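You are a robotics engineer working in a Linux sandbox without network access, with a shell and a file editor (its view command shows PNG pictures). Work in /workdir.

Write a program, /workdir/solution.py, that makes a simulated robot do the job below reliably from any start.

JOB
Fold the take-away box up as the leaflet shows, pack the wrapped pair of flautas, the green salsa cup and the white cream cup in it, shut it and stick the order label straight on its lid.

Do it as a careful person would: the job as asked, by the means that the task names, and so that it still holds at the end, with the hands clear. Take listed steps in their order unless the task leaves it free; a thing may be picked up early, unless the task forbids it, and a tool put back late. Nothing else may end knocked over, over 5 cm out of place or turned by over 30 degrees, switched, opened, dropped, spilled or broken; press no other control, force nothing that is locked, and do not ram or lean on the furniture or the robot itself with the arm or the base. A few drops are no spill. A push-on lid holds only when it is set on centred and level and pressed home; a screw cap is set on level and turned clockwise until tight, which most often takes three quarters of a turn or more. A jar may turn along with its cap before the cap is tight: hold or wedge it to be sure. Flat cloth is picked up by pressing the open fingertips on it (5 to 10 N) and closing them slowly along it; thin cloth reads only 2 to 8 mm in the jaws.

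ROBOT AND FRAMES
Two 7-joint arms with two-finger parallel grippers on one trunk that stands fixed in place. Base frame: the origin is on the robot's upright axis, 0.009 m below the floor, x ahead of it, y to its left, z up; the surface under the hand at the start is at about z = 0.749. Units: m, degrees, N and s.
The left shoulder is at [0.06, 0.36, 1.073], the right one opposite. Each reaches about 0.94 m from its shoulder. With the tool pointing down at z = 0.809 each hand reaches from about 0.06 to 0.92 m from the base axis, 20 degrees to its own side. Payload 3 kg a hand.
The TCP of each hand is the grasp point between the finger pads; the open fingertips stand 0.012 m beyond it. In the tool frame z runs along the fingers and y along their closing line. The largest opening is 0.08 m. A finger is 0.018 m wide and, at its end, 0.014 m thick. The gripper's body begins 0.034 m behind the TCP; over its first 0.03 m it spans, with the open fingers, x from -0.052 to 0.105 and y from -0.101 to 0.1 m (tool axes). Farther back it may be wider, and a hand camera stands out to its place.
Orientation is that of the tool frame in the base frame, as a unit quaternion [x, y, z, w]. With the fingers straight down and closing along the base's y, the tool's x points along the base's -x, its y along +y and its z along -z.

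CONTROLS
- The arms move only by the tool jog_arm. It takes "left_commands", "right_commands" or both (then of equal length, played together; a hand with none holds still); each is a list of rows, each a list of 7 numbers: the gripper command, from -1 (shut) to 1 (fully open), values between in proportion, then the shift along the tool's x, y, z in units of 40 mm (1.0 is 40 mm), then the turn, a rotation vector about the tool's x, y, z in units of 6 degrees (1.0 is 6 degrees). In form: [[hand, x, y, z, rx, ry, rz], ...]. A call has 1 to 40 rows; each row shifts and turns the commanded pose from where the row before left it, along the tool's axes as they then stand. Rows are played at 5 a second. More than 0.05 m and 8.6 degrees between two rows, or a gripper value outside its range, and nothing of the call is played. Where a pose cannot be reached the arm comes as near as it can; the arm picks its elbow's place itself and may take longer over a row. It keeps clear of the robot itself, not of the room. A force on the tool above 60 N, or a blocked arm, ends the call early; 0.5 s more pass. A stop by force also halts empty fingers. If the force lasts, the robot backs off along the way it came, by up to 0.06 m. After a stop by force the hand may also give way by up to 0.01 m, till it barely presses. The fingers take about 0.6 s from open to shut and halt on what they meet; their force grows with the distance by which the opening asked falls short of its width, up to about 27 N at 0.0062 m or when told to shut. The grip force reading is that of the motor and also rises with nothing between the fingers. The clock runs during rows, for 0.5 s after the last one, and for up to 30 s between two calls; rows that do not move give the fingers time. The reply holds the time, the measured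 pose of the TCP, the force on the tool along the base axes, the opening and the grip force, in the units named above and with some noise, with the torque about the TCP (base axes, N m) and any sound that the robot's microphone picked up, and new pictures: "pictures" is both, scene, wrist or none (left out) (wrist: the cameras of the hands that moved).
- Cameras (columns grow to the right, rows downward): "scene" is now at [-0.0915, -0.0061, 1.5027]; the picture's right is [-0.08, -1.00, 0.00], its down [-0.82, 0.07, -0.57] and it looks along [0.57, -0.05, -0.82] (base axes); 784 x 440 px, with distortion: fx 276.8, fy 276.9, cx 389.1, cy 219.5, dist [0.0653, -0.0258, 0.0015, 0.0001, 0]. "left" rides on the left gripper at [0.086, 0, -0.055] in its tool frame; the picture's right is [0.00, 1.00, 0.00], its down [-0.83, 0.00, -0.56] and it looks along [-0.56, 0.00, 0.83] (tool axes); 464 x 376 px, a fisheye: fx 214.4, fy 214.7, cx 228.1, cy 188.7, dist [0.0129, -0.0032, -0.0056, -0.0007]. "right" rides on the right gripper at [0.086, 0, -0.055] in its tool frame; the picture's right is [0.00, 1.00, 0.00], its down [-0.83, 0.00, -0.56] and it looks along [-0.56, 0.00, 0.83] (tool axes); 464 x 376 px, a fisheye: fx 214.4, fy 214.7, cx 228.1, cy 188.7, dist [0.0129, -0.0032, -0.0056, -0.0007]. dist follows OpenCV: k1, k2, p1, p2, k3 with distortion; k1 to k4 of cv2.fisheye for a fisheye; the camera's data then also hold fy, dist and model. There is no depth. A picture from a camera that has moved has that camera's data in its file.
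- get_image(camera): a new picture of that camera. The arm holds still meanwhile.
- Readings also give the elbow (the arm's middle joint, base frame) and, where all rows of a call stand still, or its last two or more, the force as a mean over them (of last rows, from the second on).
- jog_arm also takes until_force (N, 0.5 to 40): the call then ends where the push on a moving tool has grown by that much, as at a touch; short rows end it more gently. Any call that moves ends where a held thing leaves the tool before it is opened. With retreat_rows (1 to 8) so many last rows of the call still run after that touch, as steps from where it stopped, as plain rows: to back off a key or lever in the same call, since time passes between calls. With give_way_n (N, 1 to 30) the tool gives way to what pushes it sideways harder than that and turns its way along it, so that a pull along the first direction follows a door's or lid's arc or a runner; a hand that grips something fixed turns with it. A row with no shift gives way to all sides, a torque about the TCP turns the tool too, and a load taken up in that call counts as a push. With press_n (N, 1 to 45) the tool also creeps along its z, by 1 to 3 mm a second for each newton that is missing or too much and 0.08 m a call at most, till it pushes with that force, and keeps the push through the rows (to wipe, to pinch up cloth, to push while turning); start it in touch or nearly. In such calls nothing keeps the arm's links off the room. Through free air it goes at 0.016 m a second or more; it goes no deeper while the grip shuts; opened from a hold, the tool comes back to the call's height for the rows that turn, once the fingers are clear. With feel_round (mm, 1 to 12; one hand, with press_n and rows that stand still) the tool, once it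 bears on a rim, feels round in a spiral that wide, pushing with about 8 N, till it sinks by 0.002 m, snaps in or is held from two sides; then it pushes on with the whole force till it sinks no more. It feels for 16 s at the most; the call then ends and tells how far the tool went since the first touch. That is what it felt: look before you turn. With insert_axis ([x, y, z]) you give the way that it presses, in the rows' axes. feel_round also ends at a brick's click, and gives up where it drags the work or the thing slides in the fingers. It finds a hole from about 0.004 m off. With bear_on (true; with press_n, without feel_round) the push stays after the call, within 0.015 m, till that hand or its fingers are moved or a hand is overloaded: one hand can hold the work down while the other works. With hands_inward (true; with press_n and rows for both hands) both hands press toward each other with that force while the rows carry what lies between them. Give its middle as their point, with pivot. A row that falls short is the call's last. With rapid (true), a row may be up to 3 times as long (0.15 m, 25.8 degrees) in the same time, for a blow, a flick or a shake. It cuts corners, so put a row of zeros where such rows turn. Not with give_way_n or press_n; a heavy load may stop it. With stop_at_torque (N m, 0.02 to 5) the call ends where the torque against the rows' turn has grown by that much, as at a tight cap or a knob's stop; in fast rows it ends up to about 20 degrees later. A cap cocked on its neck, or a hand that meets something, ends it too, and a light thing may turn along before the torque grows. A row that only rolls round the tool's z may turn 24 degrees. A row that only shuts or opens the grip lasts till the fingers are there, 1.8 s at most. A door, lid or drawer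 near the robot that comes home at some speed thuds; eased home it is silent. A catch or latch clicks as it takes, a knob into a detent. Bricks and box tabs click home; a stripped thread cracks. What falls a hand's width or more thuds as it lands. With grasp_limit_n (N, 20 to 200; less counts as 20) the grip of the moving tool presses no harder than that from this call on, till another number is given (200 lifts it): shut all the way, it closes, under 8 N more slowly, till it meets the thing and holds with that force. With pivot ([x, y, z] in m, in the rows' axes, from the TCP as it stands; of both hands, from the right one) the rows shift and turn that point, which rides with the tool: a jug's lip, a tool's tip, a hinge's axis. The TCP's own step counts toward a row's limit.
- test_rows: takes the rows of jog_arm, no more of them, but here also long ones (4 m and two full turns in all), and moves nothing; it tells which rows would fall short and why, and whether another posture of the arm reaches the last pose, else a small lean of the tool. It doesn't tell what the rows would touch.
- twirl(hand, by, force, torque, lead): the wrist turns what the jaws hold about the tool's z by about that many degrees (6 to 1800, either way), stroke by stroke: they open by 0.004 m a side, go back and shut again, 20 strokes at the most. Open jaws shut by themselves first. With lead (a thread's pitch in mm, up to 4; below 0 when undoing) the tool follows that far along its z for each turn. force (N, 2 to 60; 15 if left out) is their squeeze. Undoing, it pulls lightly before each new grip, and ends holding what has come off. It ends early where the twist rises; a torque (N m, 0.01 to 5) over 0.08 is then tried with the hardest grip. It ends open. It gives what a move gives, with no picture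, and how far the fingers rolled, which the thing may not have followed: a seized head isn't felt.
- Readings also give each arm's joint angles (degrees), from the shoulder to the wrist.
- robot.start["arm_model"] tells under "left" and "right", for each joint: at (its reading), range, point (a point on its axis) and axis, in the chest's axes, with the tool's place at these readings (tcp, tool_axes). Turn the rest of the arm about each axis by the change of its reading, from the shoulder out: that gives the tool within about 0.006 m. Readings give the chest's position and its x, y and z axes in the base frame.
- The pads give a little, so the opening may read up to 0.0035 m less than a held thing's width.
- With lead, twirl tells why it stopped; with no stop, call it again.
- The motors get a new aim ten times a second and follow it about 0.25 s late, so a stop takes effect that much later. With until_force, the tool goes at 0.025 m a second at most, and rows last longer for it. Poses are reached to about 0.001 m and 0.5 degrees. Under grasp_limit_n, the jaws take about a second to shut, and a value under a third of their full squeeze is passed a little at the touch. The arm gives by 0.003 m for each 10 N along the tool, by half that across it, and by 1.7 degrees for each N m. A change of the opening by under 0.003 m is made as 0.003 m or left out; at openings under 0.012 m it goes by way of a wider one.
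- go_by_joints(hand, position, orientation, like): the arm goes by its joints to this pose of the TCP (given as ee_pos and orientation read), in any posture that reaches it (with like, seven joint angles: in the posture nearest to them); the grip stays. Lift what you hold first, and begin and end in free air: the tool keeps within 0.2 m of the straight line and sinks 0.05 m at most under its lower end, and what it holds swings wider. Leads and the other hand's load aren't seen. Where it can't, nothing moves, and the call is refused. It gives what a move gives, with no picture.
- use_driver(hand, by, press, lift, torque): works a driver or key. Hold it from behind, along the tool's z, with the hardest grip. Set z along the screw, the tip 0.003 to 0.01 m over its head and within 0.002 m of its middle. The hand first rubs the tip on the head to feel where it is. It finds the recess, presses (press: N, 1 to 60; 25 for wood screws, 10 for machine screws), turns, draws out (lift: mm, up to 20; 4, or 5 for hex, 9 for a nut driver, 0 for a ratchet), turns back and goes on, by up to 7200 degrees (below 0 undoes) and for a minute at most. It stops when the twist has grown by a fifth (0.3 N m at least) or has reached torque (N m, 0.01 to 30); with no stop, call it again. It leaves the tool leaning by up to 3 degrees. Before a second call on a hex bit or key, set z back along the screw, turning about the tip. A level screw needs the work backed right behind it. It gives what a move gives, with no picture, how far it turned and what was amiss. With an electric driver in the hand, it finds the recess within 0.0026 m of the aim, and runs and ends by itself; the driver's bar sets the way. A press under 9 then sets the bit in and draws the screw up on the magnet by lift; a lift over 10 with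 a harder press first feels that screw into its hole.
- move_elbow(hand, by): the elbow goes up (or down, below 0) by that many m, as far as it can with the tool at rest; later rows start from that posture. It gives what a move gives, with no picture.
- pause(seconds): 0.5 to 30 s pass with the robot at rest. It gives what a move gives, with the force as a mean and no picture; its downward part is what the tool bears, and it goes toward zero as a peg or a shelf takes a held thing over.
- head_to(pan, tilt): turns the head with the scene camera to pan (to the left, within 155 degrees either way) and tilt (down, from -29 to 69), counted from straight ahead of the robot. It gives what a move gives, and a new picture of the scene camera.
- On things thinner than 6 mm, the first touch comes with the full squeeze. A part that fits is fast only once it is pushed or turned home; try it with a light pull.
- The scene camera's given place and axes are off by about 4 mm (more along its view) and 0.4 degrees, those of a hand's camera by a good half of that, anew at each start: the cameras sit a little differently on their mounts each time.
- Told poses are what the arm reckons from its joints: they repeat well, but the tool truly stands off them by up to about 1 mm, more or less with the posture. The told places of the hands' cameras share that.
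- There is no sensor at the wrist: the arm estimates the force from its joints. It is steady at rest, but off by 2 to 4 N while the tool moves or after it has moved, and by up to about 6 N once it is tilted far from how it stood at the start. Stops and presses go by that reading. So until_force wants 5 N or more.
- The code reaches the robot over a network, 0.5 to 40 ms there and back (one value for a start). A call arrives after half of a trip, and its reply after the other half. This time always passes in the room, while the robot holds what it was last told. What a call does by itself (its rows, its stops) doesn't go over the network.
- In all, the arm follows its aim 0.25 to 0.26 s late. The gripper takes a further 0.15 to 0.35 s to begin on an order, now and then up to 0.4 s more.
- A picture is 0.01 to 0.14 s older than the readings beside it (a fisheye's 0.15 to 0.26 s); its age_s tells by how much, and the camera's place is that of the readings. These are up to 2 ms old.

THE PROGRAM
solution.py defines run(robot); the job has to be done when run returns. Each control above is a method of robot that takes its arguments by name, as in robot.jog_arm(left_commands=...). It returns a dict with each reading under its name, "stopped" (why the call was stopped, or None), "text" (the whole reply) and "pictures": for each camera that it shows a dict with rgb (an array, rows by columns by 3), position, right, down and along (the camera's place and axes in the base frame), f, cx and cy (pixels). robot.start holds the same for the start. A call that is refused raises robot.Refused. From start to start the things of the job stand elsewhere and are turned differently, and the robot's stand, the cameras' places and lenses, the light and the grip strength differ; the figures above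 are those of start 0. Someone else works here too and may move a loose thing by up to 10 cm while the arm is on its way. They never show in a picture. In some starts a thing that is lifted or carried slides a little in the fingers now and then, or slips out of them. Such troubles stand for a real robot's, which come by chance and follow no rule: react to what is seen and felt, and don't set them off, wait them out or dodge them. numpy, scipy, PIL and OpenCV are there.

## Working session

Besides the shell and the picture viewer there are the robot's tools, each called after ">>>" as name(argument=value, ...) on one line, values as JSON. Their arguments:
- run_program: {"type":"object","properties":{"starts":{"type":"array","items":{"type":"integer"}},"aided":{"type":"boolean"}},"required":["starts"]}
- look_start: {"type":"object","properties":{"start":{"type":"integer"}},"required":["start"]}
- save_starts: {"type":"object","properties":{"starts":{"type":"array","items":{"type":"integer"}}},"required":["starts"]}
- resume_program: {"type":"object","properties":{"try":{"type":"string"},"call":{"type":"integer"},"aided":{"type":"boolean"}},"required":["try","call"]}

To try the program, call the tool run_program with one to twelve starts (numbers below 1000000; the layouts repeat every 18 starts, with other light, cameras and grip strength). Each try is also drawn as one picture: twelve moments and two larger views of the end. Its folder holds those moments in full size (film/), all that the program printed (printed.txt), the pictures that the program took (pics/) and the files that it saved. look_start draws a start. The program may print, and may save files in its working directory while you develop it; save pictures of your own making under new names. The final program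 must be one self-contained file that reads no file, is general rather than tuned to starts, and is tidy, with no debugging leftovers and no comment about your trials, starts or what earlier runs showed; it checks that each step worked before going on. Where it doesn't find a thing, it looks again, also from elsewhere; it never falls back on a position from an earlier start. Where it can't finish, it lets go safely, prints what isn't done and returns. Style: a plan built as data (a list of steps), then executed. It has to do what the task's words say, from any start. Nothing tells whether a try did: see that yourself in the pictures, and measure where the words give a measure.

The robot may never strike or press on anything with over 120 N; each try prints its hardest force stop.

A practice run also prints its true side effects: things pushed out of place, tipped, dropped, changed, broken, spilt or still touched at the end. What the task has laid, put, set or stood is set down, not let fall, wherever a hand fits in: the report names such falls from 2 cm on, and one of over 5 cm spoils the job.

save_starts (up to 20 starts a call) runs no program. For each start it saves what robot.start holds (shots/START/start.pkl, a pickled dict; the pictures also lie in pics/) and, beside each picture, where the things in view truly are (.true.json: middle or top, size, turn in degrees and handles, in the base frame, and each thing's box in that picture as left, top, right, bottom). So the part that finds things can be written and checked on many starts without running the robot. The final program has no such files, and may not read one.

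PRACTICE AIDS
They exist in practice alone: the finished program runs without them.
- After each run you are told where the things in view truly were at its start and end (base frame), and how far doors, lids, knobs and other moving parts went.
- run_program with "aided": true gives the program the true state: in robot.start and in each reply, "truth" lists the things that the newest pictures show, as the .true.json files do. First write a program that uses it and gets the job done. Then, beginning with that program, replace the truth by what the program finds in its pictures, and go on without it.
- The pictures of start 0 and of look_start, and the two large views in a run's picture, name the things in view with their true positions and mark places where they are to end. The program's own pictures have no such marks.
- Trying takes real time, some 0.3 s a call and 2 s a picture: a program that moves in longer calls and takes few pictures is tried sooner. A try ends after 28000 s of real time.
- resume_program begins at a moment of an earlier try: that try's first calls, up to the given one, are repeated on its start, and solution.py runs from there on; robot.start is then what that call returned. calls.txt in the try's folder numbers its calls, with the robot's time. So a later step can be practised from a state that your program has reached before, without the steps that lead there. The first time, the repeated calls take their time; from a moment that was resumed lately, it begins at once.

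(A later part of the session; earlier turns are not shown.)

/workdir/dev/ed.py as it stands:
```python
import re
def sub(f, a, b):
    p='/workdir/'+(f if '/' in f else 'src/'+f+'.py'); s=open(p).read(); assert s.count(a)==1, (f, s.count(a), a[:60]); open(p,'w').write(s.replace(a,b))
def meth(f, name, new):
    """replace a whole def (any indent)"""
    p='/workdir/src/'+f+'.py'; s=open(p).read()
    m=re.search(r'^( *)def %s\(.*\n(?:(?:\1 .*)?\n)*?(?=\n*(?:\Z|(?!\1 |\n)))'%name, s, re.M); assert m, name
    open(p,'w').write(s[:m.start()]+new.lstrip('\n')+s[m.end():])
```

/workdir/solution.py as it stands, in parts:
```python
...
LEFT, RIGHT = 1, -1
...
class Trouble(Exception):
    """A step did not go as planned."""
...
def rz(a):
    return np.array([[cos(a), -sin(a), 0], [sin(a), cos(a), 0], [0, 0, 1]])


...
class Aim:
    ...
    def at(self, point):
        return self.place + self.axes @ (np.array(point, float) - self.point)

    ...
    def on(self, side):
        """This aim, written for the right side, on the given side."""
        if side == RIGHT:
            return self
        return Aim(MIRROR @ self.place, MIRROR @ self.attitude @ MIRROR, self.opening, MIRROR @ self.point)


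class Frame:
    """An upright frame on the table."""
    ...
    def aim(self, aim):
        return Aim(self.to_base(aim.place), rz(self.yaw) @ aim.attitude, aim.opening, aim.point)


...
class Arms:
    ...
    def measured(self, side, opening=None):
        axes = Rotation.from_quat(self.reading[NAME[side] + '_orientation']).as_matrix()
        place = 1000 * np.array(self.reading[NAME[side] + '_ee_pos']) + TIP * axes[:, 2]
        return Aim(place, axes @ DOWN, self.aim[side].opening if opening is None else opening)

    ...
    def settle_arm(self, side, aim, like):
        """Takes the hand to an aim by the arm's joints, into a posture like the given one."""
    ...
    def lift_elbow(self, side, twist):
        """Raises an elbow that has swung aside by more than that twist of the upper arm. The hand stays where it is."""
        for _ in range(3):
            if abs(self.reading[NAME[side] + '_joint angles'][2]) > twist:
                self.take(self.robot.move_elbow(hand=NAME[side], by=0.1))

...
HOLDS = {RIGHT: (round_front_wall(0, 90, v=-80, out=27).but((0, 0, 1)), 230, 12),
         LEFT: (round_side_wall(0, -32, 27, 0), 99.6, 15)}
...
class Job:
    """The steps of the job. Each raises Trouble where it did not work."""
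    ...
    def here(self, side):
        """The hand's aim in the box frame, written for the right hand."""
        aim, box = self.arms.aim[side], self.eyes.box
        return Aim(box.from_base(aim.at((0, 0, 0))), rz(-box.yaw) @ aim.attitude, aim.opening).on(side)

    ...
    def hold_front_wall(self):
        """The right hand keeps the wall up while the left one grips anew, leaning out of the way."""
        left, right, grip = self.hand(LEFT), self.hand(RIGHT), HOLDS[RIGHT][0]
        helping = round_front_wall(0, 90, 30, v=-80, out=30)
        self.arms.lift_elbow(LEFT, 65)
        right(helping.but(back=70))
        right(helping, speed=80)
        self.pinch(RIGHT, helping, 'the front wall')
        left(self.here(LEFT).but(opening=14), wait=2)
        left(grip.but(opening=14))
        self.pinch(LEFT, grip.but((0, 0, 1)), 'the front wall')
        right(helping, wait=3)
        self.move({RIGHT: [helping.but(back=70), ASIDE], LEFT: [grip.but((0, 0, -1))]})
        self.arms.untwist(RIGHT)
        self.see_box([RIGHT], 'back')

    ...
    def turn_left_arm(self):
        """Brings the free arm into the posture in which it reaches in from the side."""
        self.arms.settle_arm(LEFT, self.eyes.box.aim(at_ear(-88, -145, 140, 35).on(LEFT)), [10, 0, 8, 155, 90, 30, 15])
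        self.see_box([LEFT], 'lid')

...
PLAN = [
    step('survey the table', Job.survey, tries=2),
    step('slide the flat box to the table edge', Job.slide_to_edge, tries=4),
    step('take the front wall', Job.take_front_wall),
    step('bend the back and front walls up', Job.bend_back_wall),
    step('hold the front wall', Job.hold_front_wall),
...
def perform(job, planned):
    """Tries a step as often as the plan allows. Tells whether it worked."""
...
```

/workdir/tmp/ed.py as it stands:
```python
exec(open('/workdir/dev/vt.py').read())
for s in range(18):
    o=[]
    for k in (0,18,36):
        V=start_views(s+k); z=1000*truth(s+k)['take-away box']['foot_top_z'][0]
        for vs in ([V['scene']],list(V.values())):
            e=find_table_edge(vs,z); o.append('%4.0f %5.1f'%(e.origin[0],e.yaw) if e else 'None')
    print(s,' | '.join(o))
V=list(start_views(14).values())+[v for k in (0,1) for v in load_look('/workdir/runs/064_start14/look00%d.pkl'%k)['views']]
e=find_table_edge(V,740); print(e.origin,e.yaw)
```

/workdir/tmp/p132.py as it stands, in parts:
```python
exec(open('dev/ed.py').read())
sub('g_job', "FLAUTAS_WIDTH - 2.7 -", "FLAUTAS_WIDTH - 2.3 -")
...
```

```bash
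cd /workdir && python - <<'EOF'
exec(open('dev/ed.py').read())
sub('g_job',"""        self.arms.lift_elbow(LEFT, 65)
""","")
sub('g_job',"""reaches in from the side.\"\"\"
        self.arms.settle_arm(""","""reaches in from the side.\"\"\"
        self.arms.lift_elbow(LEFT, 90)
        self.arms.settle_arm(""")
EOF
cat src/*.py > solution.py; cat >> solution.py <<'EOF'

def frame_from(job, side, aim):
    m = job.arms.measured(side); a = aim.on(side)
    R = m.attitude @ a.attitude.T; yaw = np.degrees(np.arctan2(R[1, 0], R[0, 0]))
    return Frame(*(m.at(a.point) - rz(yaw) @ a.place), yaw)
def run(robot):
    job = Job(robot); A = job.arms; E = job.eyes; E.box = frame_from(job, RIGHT, HOLDS[LEFT][0]); A.aim[RIGHT].opening = 0; job.holder = RIGHT
    E.box = Frame(450, -20, 744, 0)
    E.creases.update({f'right {part}': 90 for part in ('front ear', 'back ear', 'outer', 'top', 'inner')}, back=89, front=90)
    def show(w): print(w, A.reading['t'], job.here(LEFT).place.round(), A.reading['left_joint angles'])
    s0, n = A.settle_arm, []
    def settle(*a):
        show('before'); n.append(1)
        if len(n) == 1: raise Trouble('faked refusal')
        s0(*a); show('after')
    A.settle_arm = settle
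    print(PLAN[9].what, perform(job, PLAN[9]))
EOF
```

```text
(no output)
```

>>> resume_program(try="164_start94", call=115)

```text
start 94: the program ran to its end; ended at 187 s after 6 calls; force stops 0; side effects: none; picture: runs/172_start94/film.png
truly, at the start (base frame, m): take-away box middle [0.425, -0.015, 0.746], turned -76.0 degrees; wrapped pair of flautas middle [0.558, 0.384, 0.766], turned -82.0 degrees; take-away box inside top [0.429, -0.014, 0.747], turned -76.0 degrees; green salsa cup middle [0.46, 0.411, 0.765], turned -82.0 degrees; white cream cup middle [0.471, 0.332, 0.765], turned -82.0 degrees; order label middle [0.485, -0.372, 0.819], turned -89.0 degrees; pink prep board middle [0.505, 0.377, 0.748], turned -82.0 degrees; take-away box left inner wall middle [0.377, 0.178, 0.746], turned to 0.0 degrees (shut 90.0, open 0.0); take-away box right outer wall middle [0.456, -0.142, 0.746], turned to 0.0 degrees (shut 90.0, open 0.0); take-away box right wall top middle [0.465, -0.175, 0.746], turned to 0.0 degrees (shut 90.0, open 0.0); take-away box right back ear middle [0.543, -0.112, 0.746], turned to 0.0 degrees (shut 90.0, open 0.0); take-away box left back ear middle [0.485, 0.126, 0.746], turned to 0.0 degrees (shut 90.0, open 0.0); take-away box left lid wing middle [0.579, 0.136, 0.746], turned to 0.0 degrees (shut 90.0, open 0.0); take-away box right inner wall middle [0.473, -0.209, 0.746], turned to 0.0 degrees (shut 90.0, open 0.0); take-away box left wall top middle [0.386, 0.145, 0.746], turned to 0.0 degrees (shut 90.0, open 0.0); striped tortilla cloth middle [0.731, 0.521, 0.762], its own corners [[0.833, 0.476, 0.748], [0.788, 0.56, 0.751], [0.68, 0.497, 0.752], [0.768, 0.514, 0.767]], 19% lying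 open
truly, at the end (base frame, m): take-away box middle [0.449, -0.018, 0.746], turned -90.0 degrees; wrapped pair of flautas middle [0.558, 0.384, 0.766], turned -82.0 degrees; take-away box inside top [0.453, -0.018, 0.747], turned -90.0 degrees; green salsa cup middle [0.46, 0.411, 0.765], turned -82.0 degrees; white cream cup middle [0.471, 0.332, 0.765], turned -82.0 degrees; order label middle [0.485, -0.372, 0.819], turned -89.0 degrees; take-away box right front ear middle [0.414, -0.114, 0.776], turned to 89.5 degrees (shut 90.0, open 0.0); take-away box right inner wall middle [0.449, -0.11, 0.778], turned to 90.1 degrees (shut 90.0, open 0.0); take-away box right outer wall middle [0.449, -0.117, 0.777], turned to 89.6 degrees (shut 90.0, open 0.0); take-away box right wall top middle [0.449, -0.114, 0.809], turned to 89.2 degrees (shut 90.0, open 0.0); take-away box right back ear middle [0.483, -0.114, 0.776], turned to 89.5 degrees (shut 90.0, open 0.0); take-away box front wall middle [0.387, -0.018, 0.777], turned to 89.2 degrees (shut 90.0, open 0.0); take-away box left front ear middle [0.387, 0.104, 0.776], turned to 0.0 degrees (shut 90.0, open 0.0); take-away box right lid wing middle [0.513, -0.129, 0.869], turned to -0.2 degrees (shut 90.0, open 0.0); take-away box back wall middle [0.511, -0.018, 0.777], turned to 88.8 degrees (shut 90.0, open 0.0); take-away box left lid wing middle [0.513, 0.092, 0.869], turned to 0.1 degrees (shut 90.0, open 0.0)
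truly, parts that move: take-away box left inner wall turns from 90 (shut) to 0 (open) degrees: 0 at the start, 0 to 1.2 on the way, 1.2 at the end; take-away box right outer wall turns from 90 (shut) to 0 (open) degrees: 0 at the start, 0 to 89.6 on the way, 89.6 at the end; take-away box right wall top turns from 90 (shut) to 0 (open) degrees: 0 at the start, 0 to 89.2 on the way, 89.2 at the end; take-away box right back ear turns from 90 (shut) to 0 (open) degrees: 0 at the start, 0 to 89.5 on the way, 89.5 at the end; take-away box left back ear turns from 90 (shut) to 0 (open) degrees: 0 at the start, 0 to 0 on the way, 0 at the end; take-away box left lid wing turns from 90 (shut) to 0 (open) degrees: 0 at the start, 0 to 0.1 on the way, 0.1 at the end; take-away box right inner wall turns from 90 (shut) to 0 (open) degrees: 0 at the start, 0 to 90.1 on the way, 90.1 at the end; take-away box left wall top turns from 90 (shut) to 0 (open) degrees: 0 at the start, 0 to 1.2 on the way, 1.2 at the end
before 180.9 [ -60. -211.  119.] [93.6, -31.9, -90.0, 166.3, -23.4, 13.4, -64.0]
Trying to turn the left arm: faked refusal
before 182.4 [ -60. -233.  163.] [75.0, -39.2, -74.6, 166.8, -25.8, 25.9, -62.7]
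after 186.3 [ -88. -152.  135.] [-7.3, -11.3, 39.8, 162.0, 83.3, 36.0, 48.9]
turn the left arm True
```

```bash
cd /workdir && cat src/*.py > solution.py && rm -rf tmp/src_172 tmp/src_173 && cp -r src tmp/src_173 && grep -c "^def run" solution.py
```

```text
1
```

>>> run_program(starts=[102,104,108,109,111,112,113,117,119,123,124,130])

```text
start 102: the program ran to its end; ended at 749 s after 517 calls; force stops 0; side effects: none; picture: runs/173_start102/film.png
truly, at the start (base frame, m): take-away box middle [0.587, -0.03, 0.735], turned -119.0 degrees; wrapped pair of flautas middle [0.617, 0.378, 0.754], turned -74.0 degrees; take-away box inside top [0.591, -0.032, 0.736], turned -119.0 degrees; green salsa cup middle [0.517, 0.39, 0.754], turned -74.0 degrees; white cream cup middle [0.538, 0.314, 0.754], turned -74.0 degrees; order label middle [0.573, -0.389, 0.809], turned -72.0 degrees; take-away box right front ear middle [0.448, -0.093, 0.735], turned to -0.0 degrees (shut 90.0, open 0.0); take-away box right outer wall middle [0.524, -0.144, 0.735], turned to 0.0 degrees (shut 90.0, open 0.0); take-away box front wall middle [0.506, 0.014, 0.735], turned to 0.0 degrees (shut 90.0, open 0.0); take-away box right wall top middle [0.507, -0.175, 0.735], turned to 0.0 degrees (shut 90.0, open 0.0); take-away box right inner wall middle [0.491, -0.205, 0.735], turned to 0.0 degrees (shut 90.0, open 0.0); take-away box right back ear middle [0.608, -0.182, 0.735], turned to 0.0 degrees (shut 90.0, open 0.0); take-away box back wall middle [0.669, -0.075, 0.735], turned to -0.0 degrees (shut 90.0, open 0.0); take-away box left front ear middle [0.566, 0.121, 0.735], turned to -0.0 degrees (shut 90.0, open 0.0); pink prep board middle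 [0.565, 0.363, 0.737], turned -74.0 degrees; take-away box left outer wall middle [0.65, 0.083, 0.735], turned to 0.0 degrees (shut 90.0, open 0.0)
truly, at the end (base frame, m): order label middle [0.514, -0.021, 0.797], turned -90.0 degrees; take-away box right wall top middle [0.515, -0.08, 0.798], turned to 88.8 degrees (shut 90.0, open 0.0); take-away box lid middle [0.514, 0.015, 0.796], turned to 91.5 degrees (shut 90.0, open 0.0); take-away box left wall top middle [0.51, 0.11, 0.798], turned to 89.8 degrees (shut 90.0, open 0.0); take-away box back wall middle [0.574, 0.016, 0.767], turned to 90.7 degrees (shut 90.0, open 0.0); take-away box right outer wall middle [0.515, -0.084, 0.767], turned to 89.6 degrees (shut 90.0, open 0.0); take-away box right lid wing middle [0.516, -0.073, 0.772], turned to 89.1 degrees (shut 90.0, open 0.0); take-away box right inner wall middle [0.515, -0.077, 0.767], turned to 90.5 degrees (shut 90.0, open 0.0); take-away box left inner wall middle [0.51, 0.106, 0.767], turned to 89.5 degrees (shut 90.0, open 0.0); take-away box left outer wall middle [0.51, 0.113, 0.767], turned to 89.6 degrees (shut 90.0, open 0.0); take-away box tuck flap middle [0.454, 0.013, 0.765], turned to 88.1 degrees (shut 90.0, open 0.0); take-away box front wall middle [0.451, 0.013, 0.766], turned to 89.4 degrees (shut 90.0, open 0.0); label feeder middle [0.597, -0.381, 0.771], turned -72.0 degrees; pink prep board middle [0.569, 0.366, 0.737], turned -75.0 degrees; box leaflet middle [0.983, 0.065, 0.866], turned -90.0 degrees
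truly, parts that move: take-away box right front ear turns from 90 (shut) to 0 (open) degrees: -0 at the start, -0 to 141 on the way, 89.5 at the end; take-away box right outer wall turns from 90 (shut) to 0 (open) degrees: 0 at the start, 0 to 90.8 on the way, 89.6 at the end; take-away box front wall turns from 90 (shut) to 0 (open) degrees: 0 at the start, -14.6 to 89.8 on the way, 89.4 at the end; take-away box right wall top turns from 90 (shut) to 0 (open) degrees: 0 at the start, 0 to 99.4 on the way, 88.8 at the end; take-away box right inner wall turns from 90 (shut) to 0 (open) degrees: 0 at the start, 0 to 113 on the way, 90.5 at the end; take-away box right back ear turns from 90 (shut) to 0 (open) degrees: 0 at the start, 0 to 131.7 on the way, 89.5 at the end; take-away box back wall turns from 90 (shut) to 0 (open) degrees: -0 at the start, -0 to 135.9 on the way, 90.7 at the end; take-away box left front ear turns from 90 (shut) to 0 (open) degrees: -0 at the start, -0 to 142.2 on the way, 89.5 at the end
The box is folded, packed, shut and labelled.

start 104: the program ran to its end; ended at 742 s after 514 calls; force stops 0; side effects: none; picture: runs/173_start104/film.png
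truly, at the start (base frame, m): take-away box middle [0.506, -0.002, 0.741], turned -96.0 degrees; wrapped pair of flautas middle [0.502, 0.328, 0.76], turned -78.0 degrees; take-away box inside top [0.509, -0.003, 0.743], turned -96.0 degrees; green salsa cup middle [0.4, 0.346, 0.76], turned -78.0 degrees; white cream cup middle [0.415, 0.272, 0.76], turned -78.0 degrees; order label middle [0.583, -0.401, 0.815], turned -75.0 degrees; take-away box right back ear middle [0.583, -0.134, 0.741], turned to 0.0 degrees (shut 90.0, open 0.0); take-away box right lid wing middle [0.677, -0.133, 0.741], turned to 0.0 degrees (shut 90.0, open 0.0); pink prep board middle [0.447, 0.317, 0.743], turned -78.0 degrees; take-away box right outer wall middle [0.491, -0.131, 0.741], turned to 0.0 degrees (shut 90.0, open 0.0); take-away box right wall top middle [0.487, -0.166, 0.741], turned to 0.0 degrees (shut 90.0, open 0.0); take-away box right inner wall middle [0.483, -0.2, 0.741], turned to 0.0 degrees (shut 90.0, open 0.0); take-away box back wall middle [0.598, -0.013, 0.741], turned to -0.0 degrees (shut 90.0, open 0.0); take-away box left inner wall middle [0.528, 0.196, 0.741], turned to 0.0 degrees (shut 90.0, open 0.0); take-away box lid middle [0.689, -0.023, 0.741], turned to 0.0 degrees (shut 90.0, open 0.0); striped tortilla cloth middle [0.669, 0.491, 0.758], its own corners [[0.778, 0.464, 0.744], [0.72, 0.539, 0.747], [0.624, 0.459, 0.747], [0.707, 0.49, 0.762]], 19% lying open
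truly, at the end (base frame, m): order label middle [0.455, -0.056, 0.804], turned -89.0 degrees; take-away box right wall top middle [0.455, -0.116, 0.804], turned to 89.9 degrees (shut 90.0, open 0.0); take-away box lid middle [0.454, -0.021, 0.802], turned to 91.5 degrees (shut 90.0, open 0.0); take-away box left wall top middle [0.451, 0.074, 0.804], turned to 90.7 degrees (shut 90.0, open 0.0); take-away box back wall middle [0.514, -0.02, 0.773], turned to 90.7 degrees (shut 90.0, open 0.0); take-away box right outer wall middle [0.455, -0.119, 0.773], turned to 89.6 degrees (shut 90.0, open 0.0); take-away box right lid wing middle [0.456, -0.108, 0.778], turned to 89.1 degrees (shut 90.0, open 0.0); take-away box right inner wall middle [0.455, -0.112, 0.773], turned to 89.4 degrees (shut 90.0, open 0.0); take-away box left inner wall middle [0.451, 0.07, 0.773], turned to 88.6 degrees (shut 90.0, open 0.0); take-away box left outer wall middle [0.451, 0.078, 0.773], turned to 89.6 degrees (shut 90.0, open 0.0); take-away box tuck flap middle [0.394, -0.022, 0.771], turned to 88.1 degrees (shut 90.0, open 0.0); take-away box front wall middle [0.391, -0.022, 0.772], turned to 89.4 degrees (shut 90.0, open 0.0); label feeder middle [0.609, -0.395, 0.777], turned -75.0 degrees; pink prep board middle [0.449, 0.319, 0.743], turned -79.0 degrees; box leaflet middle [0.905, 0.101, 0.872], turned -89.0 degrees
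truly, parts that move: take-away box right back ear turns from 90 (shut) to 0 (open) degrees: 0 at the start, 0 to 127.2 on the way, 89.5 at the end; take-away box right lid wing turns from 90 (shut) to 0 (open) degrees: 0 at the start, -0.4 to 146.6 on the way, 89.1 at the end; take-away box right outer wall turns from 90 (shut) to 0 (open) degrees: 0 at the start, 0 to 91 on the way, 89.6 at the end; take-away box right wall top turns from 90 (shut) to 0 (open) degrees: 0 at the start, 0 to 99.3 on the way, 89.9 at the end; take-away box right inner wall turns from 90 (shut) to 0 (open) degrees: 0 at the start, 0 to 110 on the way, 89.4 at the end; take-away box back wall turns from 90 (shut) to 0 (open) degrees: -0 at the start, -0 to 135.2 on the way, 90.7 at the end; take-away box left inner wall turns from 90 (shut) to 0 (open) degrees: 0 at the start, 0 to 109.2 on the way, 88.6 at the end; take-away box lid turns from 90 (shut) to 0 (open) degrees: 0 at the start, -100.1 to 91.5 on the way, 91.5 at the end
The box is folded, packed, shut and labelled.

start 108: the program ran to its end; ended at 778 s after 513 calls; force stops 0; side effects: none; picture: runs/173_start108/film.png
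truly, at the start (base frame, m): take-away box middle [0.387, -0.082, 0.75], turned -80.0 degrees; wrapped pair of flautas middle [0.486, 0.282, 0.77], turned -81.0 degrees; take-away box inside top [0.391, -0.081, 0.752], turned -80.0 degrees; green salsa cup middle [0.379, 0.308, 0.769], turned -81.0 degrees; white cream cup middle [0.393, 0.223, 0.769], turned -81.0 degrees; order label middle [0.407, -0.47, 0.824], turned -85.0 degrees; take-away box right lid wing middle [0.588, -0.159, 0.75], turned to 0.0 degrees (shut 90.0, open 0.0); box leaflet middle [0.822, -0.069, 0.881], turned -96.0 degrees; take-away box right back ear middle [0.498, -0.187, 0.75], turned to 0.0 degrees (shut 90.0, open 0.0); pink prep board middle [0.428, 0.272, 0.753], turned -81.0 degrees; take-away box right inner wall middle [0.42, -0.278, 0.75], turned to 0.0 degrees (shut 90.0, open 0.0); take-away box lid middle [0.568, -0.05, 0.75], turned to -0.0 degrees (shut 90.0, open 0.0); take-away box right wall top middle [0.415, -0.244, 0.75], turned to 0.0 degrees (shut 90.0, open 0.0); take-away box left lid wing middle [0.551, 0.059, 0.75], turned to 0.0 degrees (shut 90.0, open 0.0); take-away box tuck flap middle [0.655, -0.036, 0.75], turned to -0.0 degrees (shut 90.0, open 0.0); take-away box left back ear middle [0.456, 0.054, 0.75], turned to 0.0 degrees (shut 90.0, open 0.0)
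truly, at the end (base frame, m): order label middle [0.416, -0.016, 0.813], turned -90.0 degrees; take-away box right wall top middle [0.415, -0.076, 0.813], turned to 89.4 degrees (shut 90.0, open 0.0); take-away box lid middle [0.416, 0.02, 0.811], turned to 91.5 degrees (shut 90.0, open 0.0); take-away box left wall top middle [0.415, 0.115, 0.813], turned to 91.3 degrees (shut 90.0, open 0.0); take-away box back wall middle [0.476, 0.02, 0.782], turned to 90.7 degrees (shut 90.0, open 0.0); take-away box right outer wall middle [0.415, -0.079, 0.782], turned to 89.6 degrees (shut 90.0, open 0.0); take-away box right lid wing middle [0.416, -0.068, 0.787], turned to 89.1 degrees (shut 90.0, open 0.0); take-away box right inner wall middle [0.415, -0.072, 0.782], turned to 89.9 degrees (shut 90.0, open 0.0); take-away box left inner wall middle [0.415, 0.111, 0.782], turned to 88.0 degrees (shut 90.0, open 0.0); take-away box left outer wall middle [0.415, 0.118, 0.782], turned to 89.6 degrees (shut 90.0, open 0.0); take-away box tuck flap middle [0.356, 0.02, 0.78], turned to 88.1 degrees (shut 90.0, open 0.0); take-away box front wall middle [0.353, 0.02, 0.781], turned to 89.4 degrees (shut 90.0, open 0.0); pink prep board middle [0.428, 0.272, 0.753], turned -81.0 degrees; label feeder middle [0.433, -0.468, 0.786], turned -85.0 degrees; box leaflet middle [0.822, -0.069, 0.881], turned -96.0 degrees; striped tortilla cloth middle [0.624, 0.428, 0.767], its own corners [[0.728, 0.387, 0.753], [0.68, 0.469, 0.755], [0.574, 0.402, 0.756], [0.661, 0.422, 0.771]], 19% lying open
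truly, parts that move: take-away box right lid wing turns from 90 (shut) to 0 (open) degrees: 0 at the start, -0.1 to 146.5 on the way, 89.1 at the end; take-away box right back ear turns from 90 (shut) to 0 (open) degrees: 0 at the start, 0 to 130.2 on the way, 89.5 at the end; take-away box right inner wall turns from 90 (shut) to 0 (open) degrees: 0 at the start, 0 to 108.4 on the way, 89.9 at the end; take-away box lid turns from 90 (shut) to 0 (open) degrees: -0 at the start, -98.3 to 91.5 on the way, 91.5 at the end; take-away box right wall top turns from 90 (shut) to 0 (open) degrees: 0 at the start, 0 to 99.3 on the way, 89.4 at the end; take-away box left lid wing turns from 90 (shut) to 0 (open) degrees: 0 at the start, -3.9 to 145.5 on the way, 89.1 at the end; take-away box tuck flap turns from 90 (shut) to 0 (open) degrees: -0 at the start, -0 to 124.3 on the way, 88.1 at the end; take-away box left back ear turns from 90 (shut) to 0 (open) degrees: 0 at the start, 0 to 136.1 on the way, 89.5 at the end
The box is folded, packed, shut and labelled.

start 109: the program ran to its end; ended at 746 s after 507 calls; force stops 0; side effects: none; picture: runs/173_start109/film.png
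truly, at the start (base frame, m): take-away box middle [0.5, -0.256, 0.743], turned -62.0 degrees; wrapped pair of flautas middle [0.57, 0.17, 0.762], turned -91.0 degrees; take-away box inside top [0.504, -0.255, 0.744], turned -62.0 degrees; green salsa cup middle [0.477, 0.214, 0.762], turned -91.0 degrees; white cream cup middle [0.475, 0.13, 0.762], turned -91.0 degrees; order label middle [0.431, -0.565, 0.817], turned -98.0 degrees; pink prep board middle [0.516, 0.171, 0.745], turned -91.0 degrees; take-away box right front ear middle [0.476, -0.407, 0.743], turned to -0.0 degrees (shut 90.0, open 0.0); take-away box front wall middle [0.418, -0.3, 0.743], turned to 0.0 degrees (shut 90.0, open 0.0); take-away box right outer wall middle [0.561, -0.372, 0.743], turned to 0.0 degrees (shut 90.0, open 0.0); take-away box right wall top middle [0.577, -0.402, 0.743], turned to 0.0 degrees (shut 90.0, open 0.0); take-away box right inner wall middle [0.593, -0.433, 0.743], turned to 0.0 degrees (shut 90.0, open 0.0); label feeder middle [0.456, -0.568, 0.779], turned -98.0 degrees; take-away box left front ear middle [0.362, -0.191, 0.743], turned to -0.0 degrees (shut 90.0, open 0.0); take-away box right back ear middle [0.638, -0.322, 0.743], turned to 0.0 degrees (shut 90.0, open 0.0); take-away box left lid wing middle [0.613, -0.073, 0.743], turned to 0.0 degrees (shut 90.0, open 0.0)
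truly, at the end (base frame, m): order label middle [0.456, -0.089, 0.805], turned -89.0 degrees; take-away box right wall top middle [0.456, -0.147, 0.806], turned to 87.4 degrees (shut 90.0, open 0.0); take-away box lid middle [0.455, -0.052, 0.804], turned to 91.5 degrees (shut 90.0, open 0.0); take-away box left wall top middle [0.451, 0.044, 0.806], turned to 85.8 degrees (shut 90.0, open 0.0); take-away box back wall middle [0.515, -0.05, 0.775], turned to 90.7 degrees (shut 90.0, open 0.0); take-away box right outer wall middle [0.456, -0.15, 0.775], turned to 89.6 degrees (shut 90.0, open 0.0); take-away box right lid wing middle [0.457, -0.139, 0.78], turned to 89.1 degrees (shut 90.0, open 0.0); take-away box right inner wall middle [0.456, -0.143, 0.775], turned to 92.0 degrees (shut 90.0, open 0.0); take-away box left inner wall middle [0.452, 0.04, 0.776], turned to 93.6 degrees (shut 90.0, open 0.0); take-away box left outer wall middle [0.451, 0.047, 0.775], turned to 89.6 degrees (shut 90.0, open 0.0); take-away box tuck flap middle [0.395, -0.053, 0.773], turned to 88.1 degrees (shut 90.0, open 0.0); take-away box front wall middle [0.392, -0.053, 0.774], turned to 89.4 degrees (shut 90.0, open 0.0); pink prep board middle [0.518, 0.171, 0.745], turned -91.0 degrees; label feeder middle [0.457, -0.569, 0.779], turned -98.0 degrees
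truly, parts that move: take-away box right front ear turns from 90 (shut) to 0 (open) degrees: -0 at the start, -0 to 141.4 on the way, 89.5 at the end; take-away box front wall turns from 90 (shut) to 0 (open) degrees: 0 at the start, -14.5 to 89.9 on the way, 89.4 at the end; take-away box right outer wall turns from 90 (shut) to 0 (open) degrees: 0 at the start, 0 to 90.9 on the way, 89.6 at the end; take-away box right wall top turns from 90 (shut) to 0 (open) degrees: 0 at the start, 0 to 99.4 on the way, 87.4 at the end; take-away box right inner wall turns from 90 (shut) to 0 (open) degrees: 0 at the start, 0 to 112.2 on the way, 92 at the end; take-away box left front ear turns from 90 (shut) to 0 (open) degrees: -0 at the start, -0 to 140.3 on the way, 89.5 at the end; take-away box right back ear turns from 90 (shut) to 0 (open) degrees: 0 at the start, 0 to 131.5 on the way, 89.5 at the end; take-away box left lid wing turns from 90 (shut) to 0 (open) degrees: 0 at the start, -3.8 to 146.2 on the way, 89.1 at the end
The box is folded, packed, shut and labelled.

start 111: the program ran to its end; ended at 744 s after 503 calls; force stops 0; side effects: none; picture: runs/173_start111/film.png
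truly, at the start (base frame, m): take-away box middle [0.405, -0.004, 0.738], turned -112.0 degrees; wrapped pair of flautas middle [0.313, 0.335, 0.758], turned 85.0 degrees; take-away box inside top [0.408, -0.005, 0.74], turned -112.0 degrees; green salsa cup middle [0.407, 0.286, 0.757], turned 85.0 degrees; white cream cup middle [0.415, 0.367, 0.757], turned 85.0 degrees; order label middle [0.51, -0.446, 0.812], turned -47.0 degrees; take-away box right lid wing middle [0.535, -0.176, 0.738], turned to 0.0 degrees (shut 90.0, open 0.0); take-away box lid middle [0.576, -0.073, 0.738], turned to -0.0 degrees (shut 90.0, open 0.0); take-away box tuck flap middle [0.657, -0.106, 0.738], turned to -0.0 degrees (shut 90.0, open 0.0); take-away box right back ear middle [0.444, -0.152, 0.738], turned to 0.0 degrees (shut 90.0, open 0.0); take-away box back wall middle [0.491, -0.039, 0.738], turned to -0.0 degrees (shut 90.0, open 0.0); pink prep board middle [0.37, 0.33, 0.741], turned 85.0 degrees; take-away box left lid wing middle [0.618, 0.029, 0.738], turned to 0.0 degrees (shut 90.0, open 0.0); striped tortilla cloth middle [0.578, 0.501, 0.755], its own corners [[0.688, 0.477, 0.741], [0.627, 0.551, 0.743], [0.533, 0.468, 0.744], [0.616, 0.501, 0.759]], 19% lying open; take-away box left inner wall middle [0.479, 0.181, 0.738], turned to 0.0 degrees (shut 90.0, open 0.0); take-away box right outer wall middle [0.356, -0.124, 0.738], turned to 0.0 degrees (shut 90.0, open 0.0)
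truly, at the end (base frame, m): order label middle [0.457, -0.022, 0.801], turned -89.0 degrees; take-away box right wall top middle [0.457, -0.083, 0.801], turned to 88.3 degrees (shut 90.0, open 0.0); take-away box lid middle [0.455, 0.012, 0.799], turned to 91.5 degrees (shut 90.0, open 0.0); take-away box left wall top middle [0.452, 0.107, 0.801], turned to 89.6 degrees (shut 90.0, open 0.0); take-away box back wall middle [0.516, 0.014, 0.77], turned to 90.7 degrees (shut 90.0, open 0.0); take-away box right outer wall middle [0.457, -0.087, 0.77], turned to 89.6 degrees (shut 90.0, open 0.0); take-away box right lid wing middle [0.458, -0.075, 0.775], turned to 89.1 degrees (shut 90.0, open 0.0); take-away box right inner wall middle [0.457, -0.079, 0.77], turned to 91.0 degrees (shut 90.0, open 0.0); take-away box left inner wall middle [0.452, 0.103, 0.77], turned to 89.7 degrees (shut 90.0, open 0.0); take-away box left outer wall middle [0.452, 0.11, 0.77], turned to 89.6 degrees (shut 90.0, open 0.0); take-away box tuck flap middle [0.396, 0.01, 0.768], turned to 88.1 degrees (shut 90.0, open 0.0); take-away box front wall middle [0.393, 0.01, 0.769], turned to 89.4 degrees (shut 90.0, open 0.0); label feeder middle [0.53, -0.428, 0.774], turned -47.0 degrees; box leaflet middle [0.871, 0.045, 0.869], turned -70.0 degrees; pink prep board middle [0.37, 0.33, 0.741], turned 85.0 degrees
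truly, parts that move: take-away box right lid wing turns from 90 (shut) to 0 (open) degrees: 0 at the start, 0 to 145.6 on the way, 89.1 at the end; take-away box lid turns from 90 (shut) to 0 (open) degrees: -0 at the start, -98.9 to 91.5 on the way, 91.5 at the end; take-away box tuck flap turns from 90 (shut) to 0 (open) degrees: -0 at the start, -0 to 124.2 on the way, 88.1 at the end; take-away box right back ear turns from 90 (shut) to 0 (open) degrees: 0 at the start, 0 to 129.8 on the way, 89.5 at the end; take-away box back wall turns from 90 (shut) to 0 (open) degrees: -0 at the start, -0 to 135 on the way, 90.7 at the end; take-away box left lid wing turns from 90 (shut) to 0 (open) degrees: 0 at the start, -3.7 to 146.2 on the way, 89.1 at the end; take-away box left inner wall turns from 90 (shut) to 0 (open) degrees: 0 at the start, 0 to 109.6 on the way, 89.7 at the end; take-away box right outer wall turns from 90 (shut) to 0 (open) degrees: 0 at the start, 0 to 91 on the way, 89.6 at the end
The box is folded, packed, shut and labelled.

start 112: the program ran to its end; ended at 764 s after 518 calls; force stops 0; side effects: none; picture: runs/173_start112/film.png
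truly, at the start (base frame, m): take-away box middle [0.425, -0.015, 0.746], turned -76.0 degrees; wrapped pair of flautas middle [0.558, 0.384, 0.766], turned -82.0 degrees; take-away box inside top [0.429, -0.014, 0.747], turned -76.0 degrees; green salsa cup middle [0.46, 0.411, 0.765], turned -82.0 degrees; white cream cup middle [0.471, 0.332, 0.765], turned -82.0 degrees; order label middle [0.485, -0.372, 0.819], turned -89.0 degrees; take-away box right back ear middle [0.543, -0.112, 0.746], turned to 0.0 degrees (shut 90.0, open 0.0); take-away box right lid wing middle [0.632, -0.078, 0.746], turned to 0.0 degrees (shut 90.0, open 0.0); pink prep board middle [0.505, 0.377, 0.748], turned -82.0 degrees; take-away box right wall top middle [0.465, -0.175, 0.746], turned to 0.0 degrees (shut 90.0, open 0.0); take-away box right outer wall middle [0.456, -0.142, 0.746], turned to 0.0 degrees (shut 90.0, open 0.0); take-away box right inner wall middle [0.473, -0.209, 0.746], turned to 0.0 degrees (shut 90.0, open 0.0); take-away box left inner wall middle [0.377, 0.178, 0.746], turned to 0.0 degrees (shut 90.0, open 0.0); take-away box left wall top middle [0.386, 0.145, 0.746], turned to 0.0 degrees (shut 90.0, open 0.0); take-away box left back ear middle [0.485, 0.126, 0.746], turned to 0.0 degrees (shut 90.0, open 0.0); take-away box back wall middle [0.516, 0.007, 0.746], turned to -0.0 degrees (shut 90.0, open 0.0)
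truly, at the end (base frame, m): order label middle [0.463, 0.08, 0.808], turned -89.0 degrees; take-away box right wall top middle [0.462, 0.021, 0.809], turned to 89.8 degrees (shut 90.0, open 0.0); take-away box lid middle [0.461, 0.116, 0.806], turned to 91.5 degrees (shut 90.0, open 0.0); take-away box left wall top middle [0.457, 0.211, 0.809], turned to 90.7 degrees (shut 90.0, open 0.0); take-away box back wall middle [0.521, 0.117, 0.777], turned to 90.7 degrees (shut 90.0, open 0.0); take-away box right outer wall middle [0.462, 0.017, 0.777], turned to 89.6 degrees (shut 90.0, open 0.0); take-away box right lid wing middle [0.463, 0.028, 0.783], turned to 89.1 degrees (shut 90.0, open 0.0); take-away box right inner wall middle [0.462, 0.024, 0.778], turned to 89.5 degrees (shut 90.0, open 0.0); take-away box left inner wall middle [0.457, 0.207, 0.778], turned to 88.6 degrees (shut 90.0, open 0.0); take-away box left outer wall middle [0.457, 0.214, 0.777], turned to 89.6 degrees (shut 90.0, open 0.0); take-away box tuck flap middle [0.401, 0.114, 0.776], turned to 88.1 degrees (shut 90.0, open 0.0); take-away box front wall middle [0.398, 0.114, 0.777], turned to 89.4 degrees (shut 90.0, open 0.0); pink prep board middle [0.507, 0.377, 0.748], turned -83.0 degrees; label feeder middle [0.511, -0.372, 0.782], turned -89.0 degrees; box leaflet middle [0.891, -0.002, 0.877], turned -90.0 degrees
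truly, parts that move: take-away box right back ear turns from 90 (shut) to 0 (open) degrees: 0 at the start, 0 to 129.6 on the way, 89.5 at the end; take-away box right lid wing turns from 90 (shut) to 0 (open) degrees: 0 at the start, -0.5 to 144.8 on the way, 89.1 at the end; take-away box right wall top turns from 90 (shut) to 0 (open) degrees: 0 at the start, 0 to 99.3 on the way, 89.8 at the end; take-away box right outer wall turns from 90 (shut) to 0 (open) degrees: 0 at the start, 0 to 90.9 on the way, 89.6 at the end; take-away box right inner wall turns from 90 (shut) to 0 (open) degrees: 0 at the start, 0 to 109.3 on the way, 89.5 at the end; take-away box left inner wall turns from 90 (shut) to 0 (open) degrees: 0 at the start, 0 to 110.7 on the way, 88.6 at the end; take-away box left wall top turns from 90 (shut) to 0 (open) degrees: 0 at the start, 0 to 99.6 on the way, 90.7 at the end; take-away box left back ear turns from 90 (shut) to 0 (open) degrees: 0 at the start, 0 to 131.5 on the way, 89.5 at the end
The box is folded, packed, shut and labelled.

start 113: the program ran to its end; ended at 803 s after 534 calls; force stops 0; side effects: none; picture: runs/173_start113/film.png
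truly, at the start (base frame, m): take-away box middle [0.393, -0.104, 0.746], turned -121.0 degrees; wrapped pair of flautas middle [0.416, 0.273, 0.766], turned 8.0 degrees; take-away box inside top [0.396, -0.106, 0.748], turned -121.0 degrees; green salsa cup middle [0.389, 0.175, 0.766], turned 8.0 degrees; white cream cup middle [0.469, 0.186, 0.766], turned 8.0 degrees; order label middle [0.417, -0.53, 0.82], turned -77.0 degrees; take-away box lid middle [0.551, -0.199, 0.746], turned to -0.0 degrees (shut 90.0, open 0.0); take-away box back wall middle [0.473, -0.152, 0.746], turned to -0.0 degrees (shut 90.0, open 0.0); take-away box right lid wing middle [0.495, -0.294, 0.746], turned to 0.0 degrees (shut 90.0, open 0.0); take-away box tuck flap middle [0.626, -0.244, 0.746], turned to -0.0 degrees (shut 90.0, open 0.0); take-away box right back ear middle [0.408, -0.256, 0.746], turned to 0.0 degrees (shut 90.0, open 0.0); take-away box left lid wing middle [0.608, -0.105, 0.746], turned to 0.0 degrees (shut 90.0, open 0.0); take-away box left back ear middle [0.534, -0.046, 0.746], turned to 0.0 degrees (shut 90.0, open 0.0); pink prep board middle [0.423, 0.22, 0.749], turned 8.0 degrees; take-away box right outer wall middle [0.326, -0.216, 0.746], turned to 0.0 degrees (shut 90.0, open 0.0); take-away box left inner wall middle [0.495, 0.067, 0.746], turned to 0.0 degrees (shut 90.0, open 0.0)
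truly, at the end (base frame, m): order label middle [0.449, -0.054, 0.809], turned -90.0 degrees; take-away box right wall top middle [0.449, -0.114, 0.81], turned to 85.7 degrees (shut 90.0, open 0.0); take-away box lid middle [0.449, -0.019, 0.807], turned to 91.5 degrees (shut 90.0, open 0.0); take-away box left wall top middle [0.448, 0.077, 0.809], turned to 90.8 degrees (shut 90.0, open 0.0); take-away box back wall middle [0.509, -0.018, 0.778], turned to 90.7 degrees (shut 90.0, open 0.0); take-away box right outer wall middle [0.449, -0.117, 0.778], turned to 89.6 degrees (shut 90.0, open 0.0); take-away box right lid wing middle [0.45, -0.106, 0.784], turned to 89.1 degrees (shut 90.0, open 0.0); take-away box right inner wall middle [0.449, -0.11, 0.779], turned to 93.7 degrees (shut 90.0, open 0.0); take-away box left inner wall middle [0.448, 0.073, 0.778], turned to 88.5 degrees (shut 90.0, open 0.0); take-away box left outer wall middle [0.448, 0.08, 0.778], turned to 89.6 degrees (shut 90.0, open 0.0); take-away box tuck flap middle [0.39, -0.019, 0.777], turned to 88.1 degrees (shut 90.0, open 0.0); take-away box front wall middle [0.387, -0.019, 0.778], turned to 89.4 degrees (shut 90.0, open 0.0); pink prep board middle [0.423, 0.22, 0.749], turned 8.0 degrees; label feeder middle [0.443, -0.524, 0.782], turned -77.0 degrees; box leaflet middle [0.874, -0.152, 0.877], turned -81.0 degrees; striped tortilla cloth middle [0.602, 0.394, 0.763], its own corners [[0.71, 0.364, 0.749], [0.654, 0.441, 0.752], [0.556, 0.364, 0.752], [0.64, 0.392, 0.767]], 19% lying open
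truly, parts that move: take-away box lid turns from 90 (shut) to 0 (open) degrees: -0 at the start, -99.8 to 91.5 on the way, 91.5 at the end; take-away box back wall turns from 90 (shut) to 0 (open) degrees: -0 at the start, -0 to 134.5 on the way, 90.7 at the end; take-away box right lid wing turns from 90 (shut) to 0 (open) degrees: 0 at the start, -0.4 to 146.4 on the way, 89.1 at the end; take-away box tuck flap turns from 90 (shut) to 0 (open) degrees: -0 at the start, -0 to 124.3 on the way, 88.1 at the end; take-away box right back ear turns from 90 (shut) to 0 (open) degrees: 0 at the start, 0 to 130.2 on the way, 89.5 at the end; take-away box left lid wing turns from 90 (shut) to 0 (open) degrees: 0 at the start, -3.6 to 146 on the way, 89 at the end; take-away box left back ear turns from 90 (shut) to 0 (open) degrees: 0 at the start, 0 to 134.2 on the way, 89.5 at the end; take-away box right outer wall turns from 90 (shut) to 0 (open) degrees: 0 at the start, -0.1 to 90.8 on the way, 89.6 at the end
The box is folded, packed, shut and labelled.

start 117: the program ran to its end; ended at 750 s after 515 calls; force stops 0; side effects: none; picture: runs/173_start117/film.png
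truly, at the start (base frame, m): take-away box middle [0.531, 0.013, 0.749], turned -56.0 degrees; wrapped pair of flautas middle [0.447, 0.337, 0.768], turned 107.0 degrees; take-away box inside top [0.534, 0.015, 0.75], turned -56.0 degrees; green salsa cup middle [0.552, 0.327, 0.767], turned 107.0 degrees; white cream cup middle [0.53, 0.402, 0.767], turned 107.0 degrees; order label middle [0.5, -0.428, 0.822], turned -59.0 degrees; pink prep board middle [0.501, 0.353, 0.751], turned 107.0 degrees; take-away box right wall top middle [0.622, -0.124, 0.749], turned to 0.0 degrees (shut 90.0, open 0.0); take-away box right inner wall middle [0.641, -0.153, 0.749], turned to 0.0 degrees (shut 90.0, open 0.0); take-away box right outer wall middle [0.603, -0.095, 0.749], turned to 0.0 degrees (shut 90.0, open 0.0); take-away box right back ear middle [0.675, -0.038, 0.749], turned to 0.0 degrees (shut 90.0, open 0.0); take-away box left back ear middle [0.54, 0.166, 0.749], turned to 0.0 degrees (shut 90.0, open 0.0); take-away box left lid wing middle [0.624, 0.208, 0.749], turned to 0.0 degrees (shut 90.0, open 0.0); take-away box left inner wall middle [0.421, 0.179, 0.749], turned to 0.0 degrees (shut 90.0, open 0.0); box leaflet middle [0.896, -0.093, 0.88], turned -101.0 degrees; take-away box left wall top middle [0.44, 0.151, 0.749], turned to 0.0 degrees (shut 90.0, open 0.0)
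truly, at the end (base frame, m): order label middle [0.451, 0.01, 0.811], turned -89.0 degrees; take-away box right wall top middle [0.45, -0.051, 0.812], turned to 89.7 degrees (shut 90.0, open 0.0); take-away box lid middle [0.45, 0.044, 0.809], turned to 91.5 degrees (shut 90.0, open 0.0); take-away box left wall top middle [0.448, 0.14, 0.812], turned to 89.6 degrees (shut 90.0, open 0.0); take-away box back wall middle [0.51, 0.045, 0.78], turned to 90.7 degrees (shut 90.0, open 0.0); take-away box right outer wall middle [0.45, -0.054, 0.781], turned to 89.6 degrees (shut 90.0, open 0.0); take-away box right lid wing middle [0.451, -0.043, 0.786], turned to 89.1 degrees (shut 90.0, open 0.0); take-away box right inner wall middle [0.45, -0.047, 0.781], turned to 89.7 degrees (shut 90.0, open 0.0); take-away box left inner wall middle [0.448, 0.136, 0.781], turned to 89.8 degrees (shut 90.0, open 0.0); take-away box left outer wall middle [0.448, 0.143, 0.781], turned to 89.6 degrees (shut 90.0, open 0.0); take-away box tuck flap middle [0.39, 0.044, 0.779], turned to 88.1 degrees (shut 90.0, open 0.0); take-away box front wall middle [0.387, 0.044, 0.78], turned to 89.4 degrees (shut 90.0, open 0.0); label feeder middle [0.524, -0.414, 0.785], turned -59.0 degrees; pink prep board middle [0.502, 0.354, 0.751], turned 107.0 degrees; box leaflet middle [0.896, -0.093, 0.88], turned -101.0 degrees
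truly, parts that move: take-away box right wall top turns from 90 (shut) to 0 (open) degrees: 0 at the start, 0 to 99.2 on the way, 89.7 at the end; take-away box right inner wall turns from 90 (shut) to 0 (open) degrees: 0 at the start, 0 to 107.2 on the way, 89.7 at the end; take-away box right outer wall turns from 90 (shut) to 0 (open) degrees: 0 at the start, -0.4 to 91 on the way, 89.6 at the end; take-away box right back ear turns from 90 (shut) to 0 (open) degrees: 0 at the start, 0 to 130 on the way, 89.5 at the end; take-away box left back ear turns from 90 (shut) to 0 (open) degrees: 0 at the start, 0 to 136.6 on the way, 89.5 at the end; take-away box left lid wing turns from 90 (shut) to 0 (open) degrees: 0 at the start, -3.9 to 145.2 on the way, 89.1 at the end; take-away box left inner wall turns from 90 (shut) to 0 (open) degrees: 0 at the start, 0 to 110 on the way, 89.8 at the end; take-away box left wall top turns from 90 (shut) to 0 (open) degrees: 0 at the start, 0 to 99.1 on the way, 89.6 at the end
The box is folded, packed, shut and labelled.

start 119: the program ran to its end; ended at 64 s after 57 calls; force stops 0; side effects: none; picture: runs/173_start119/film.png
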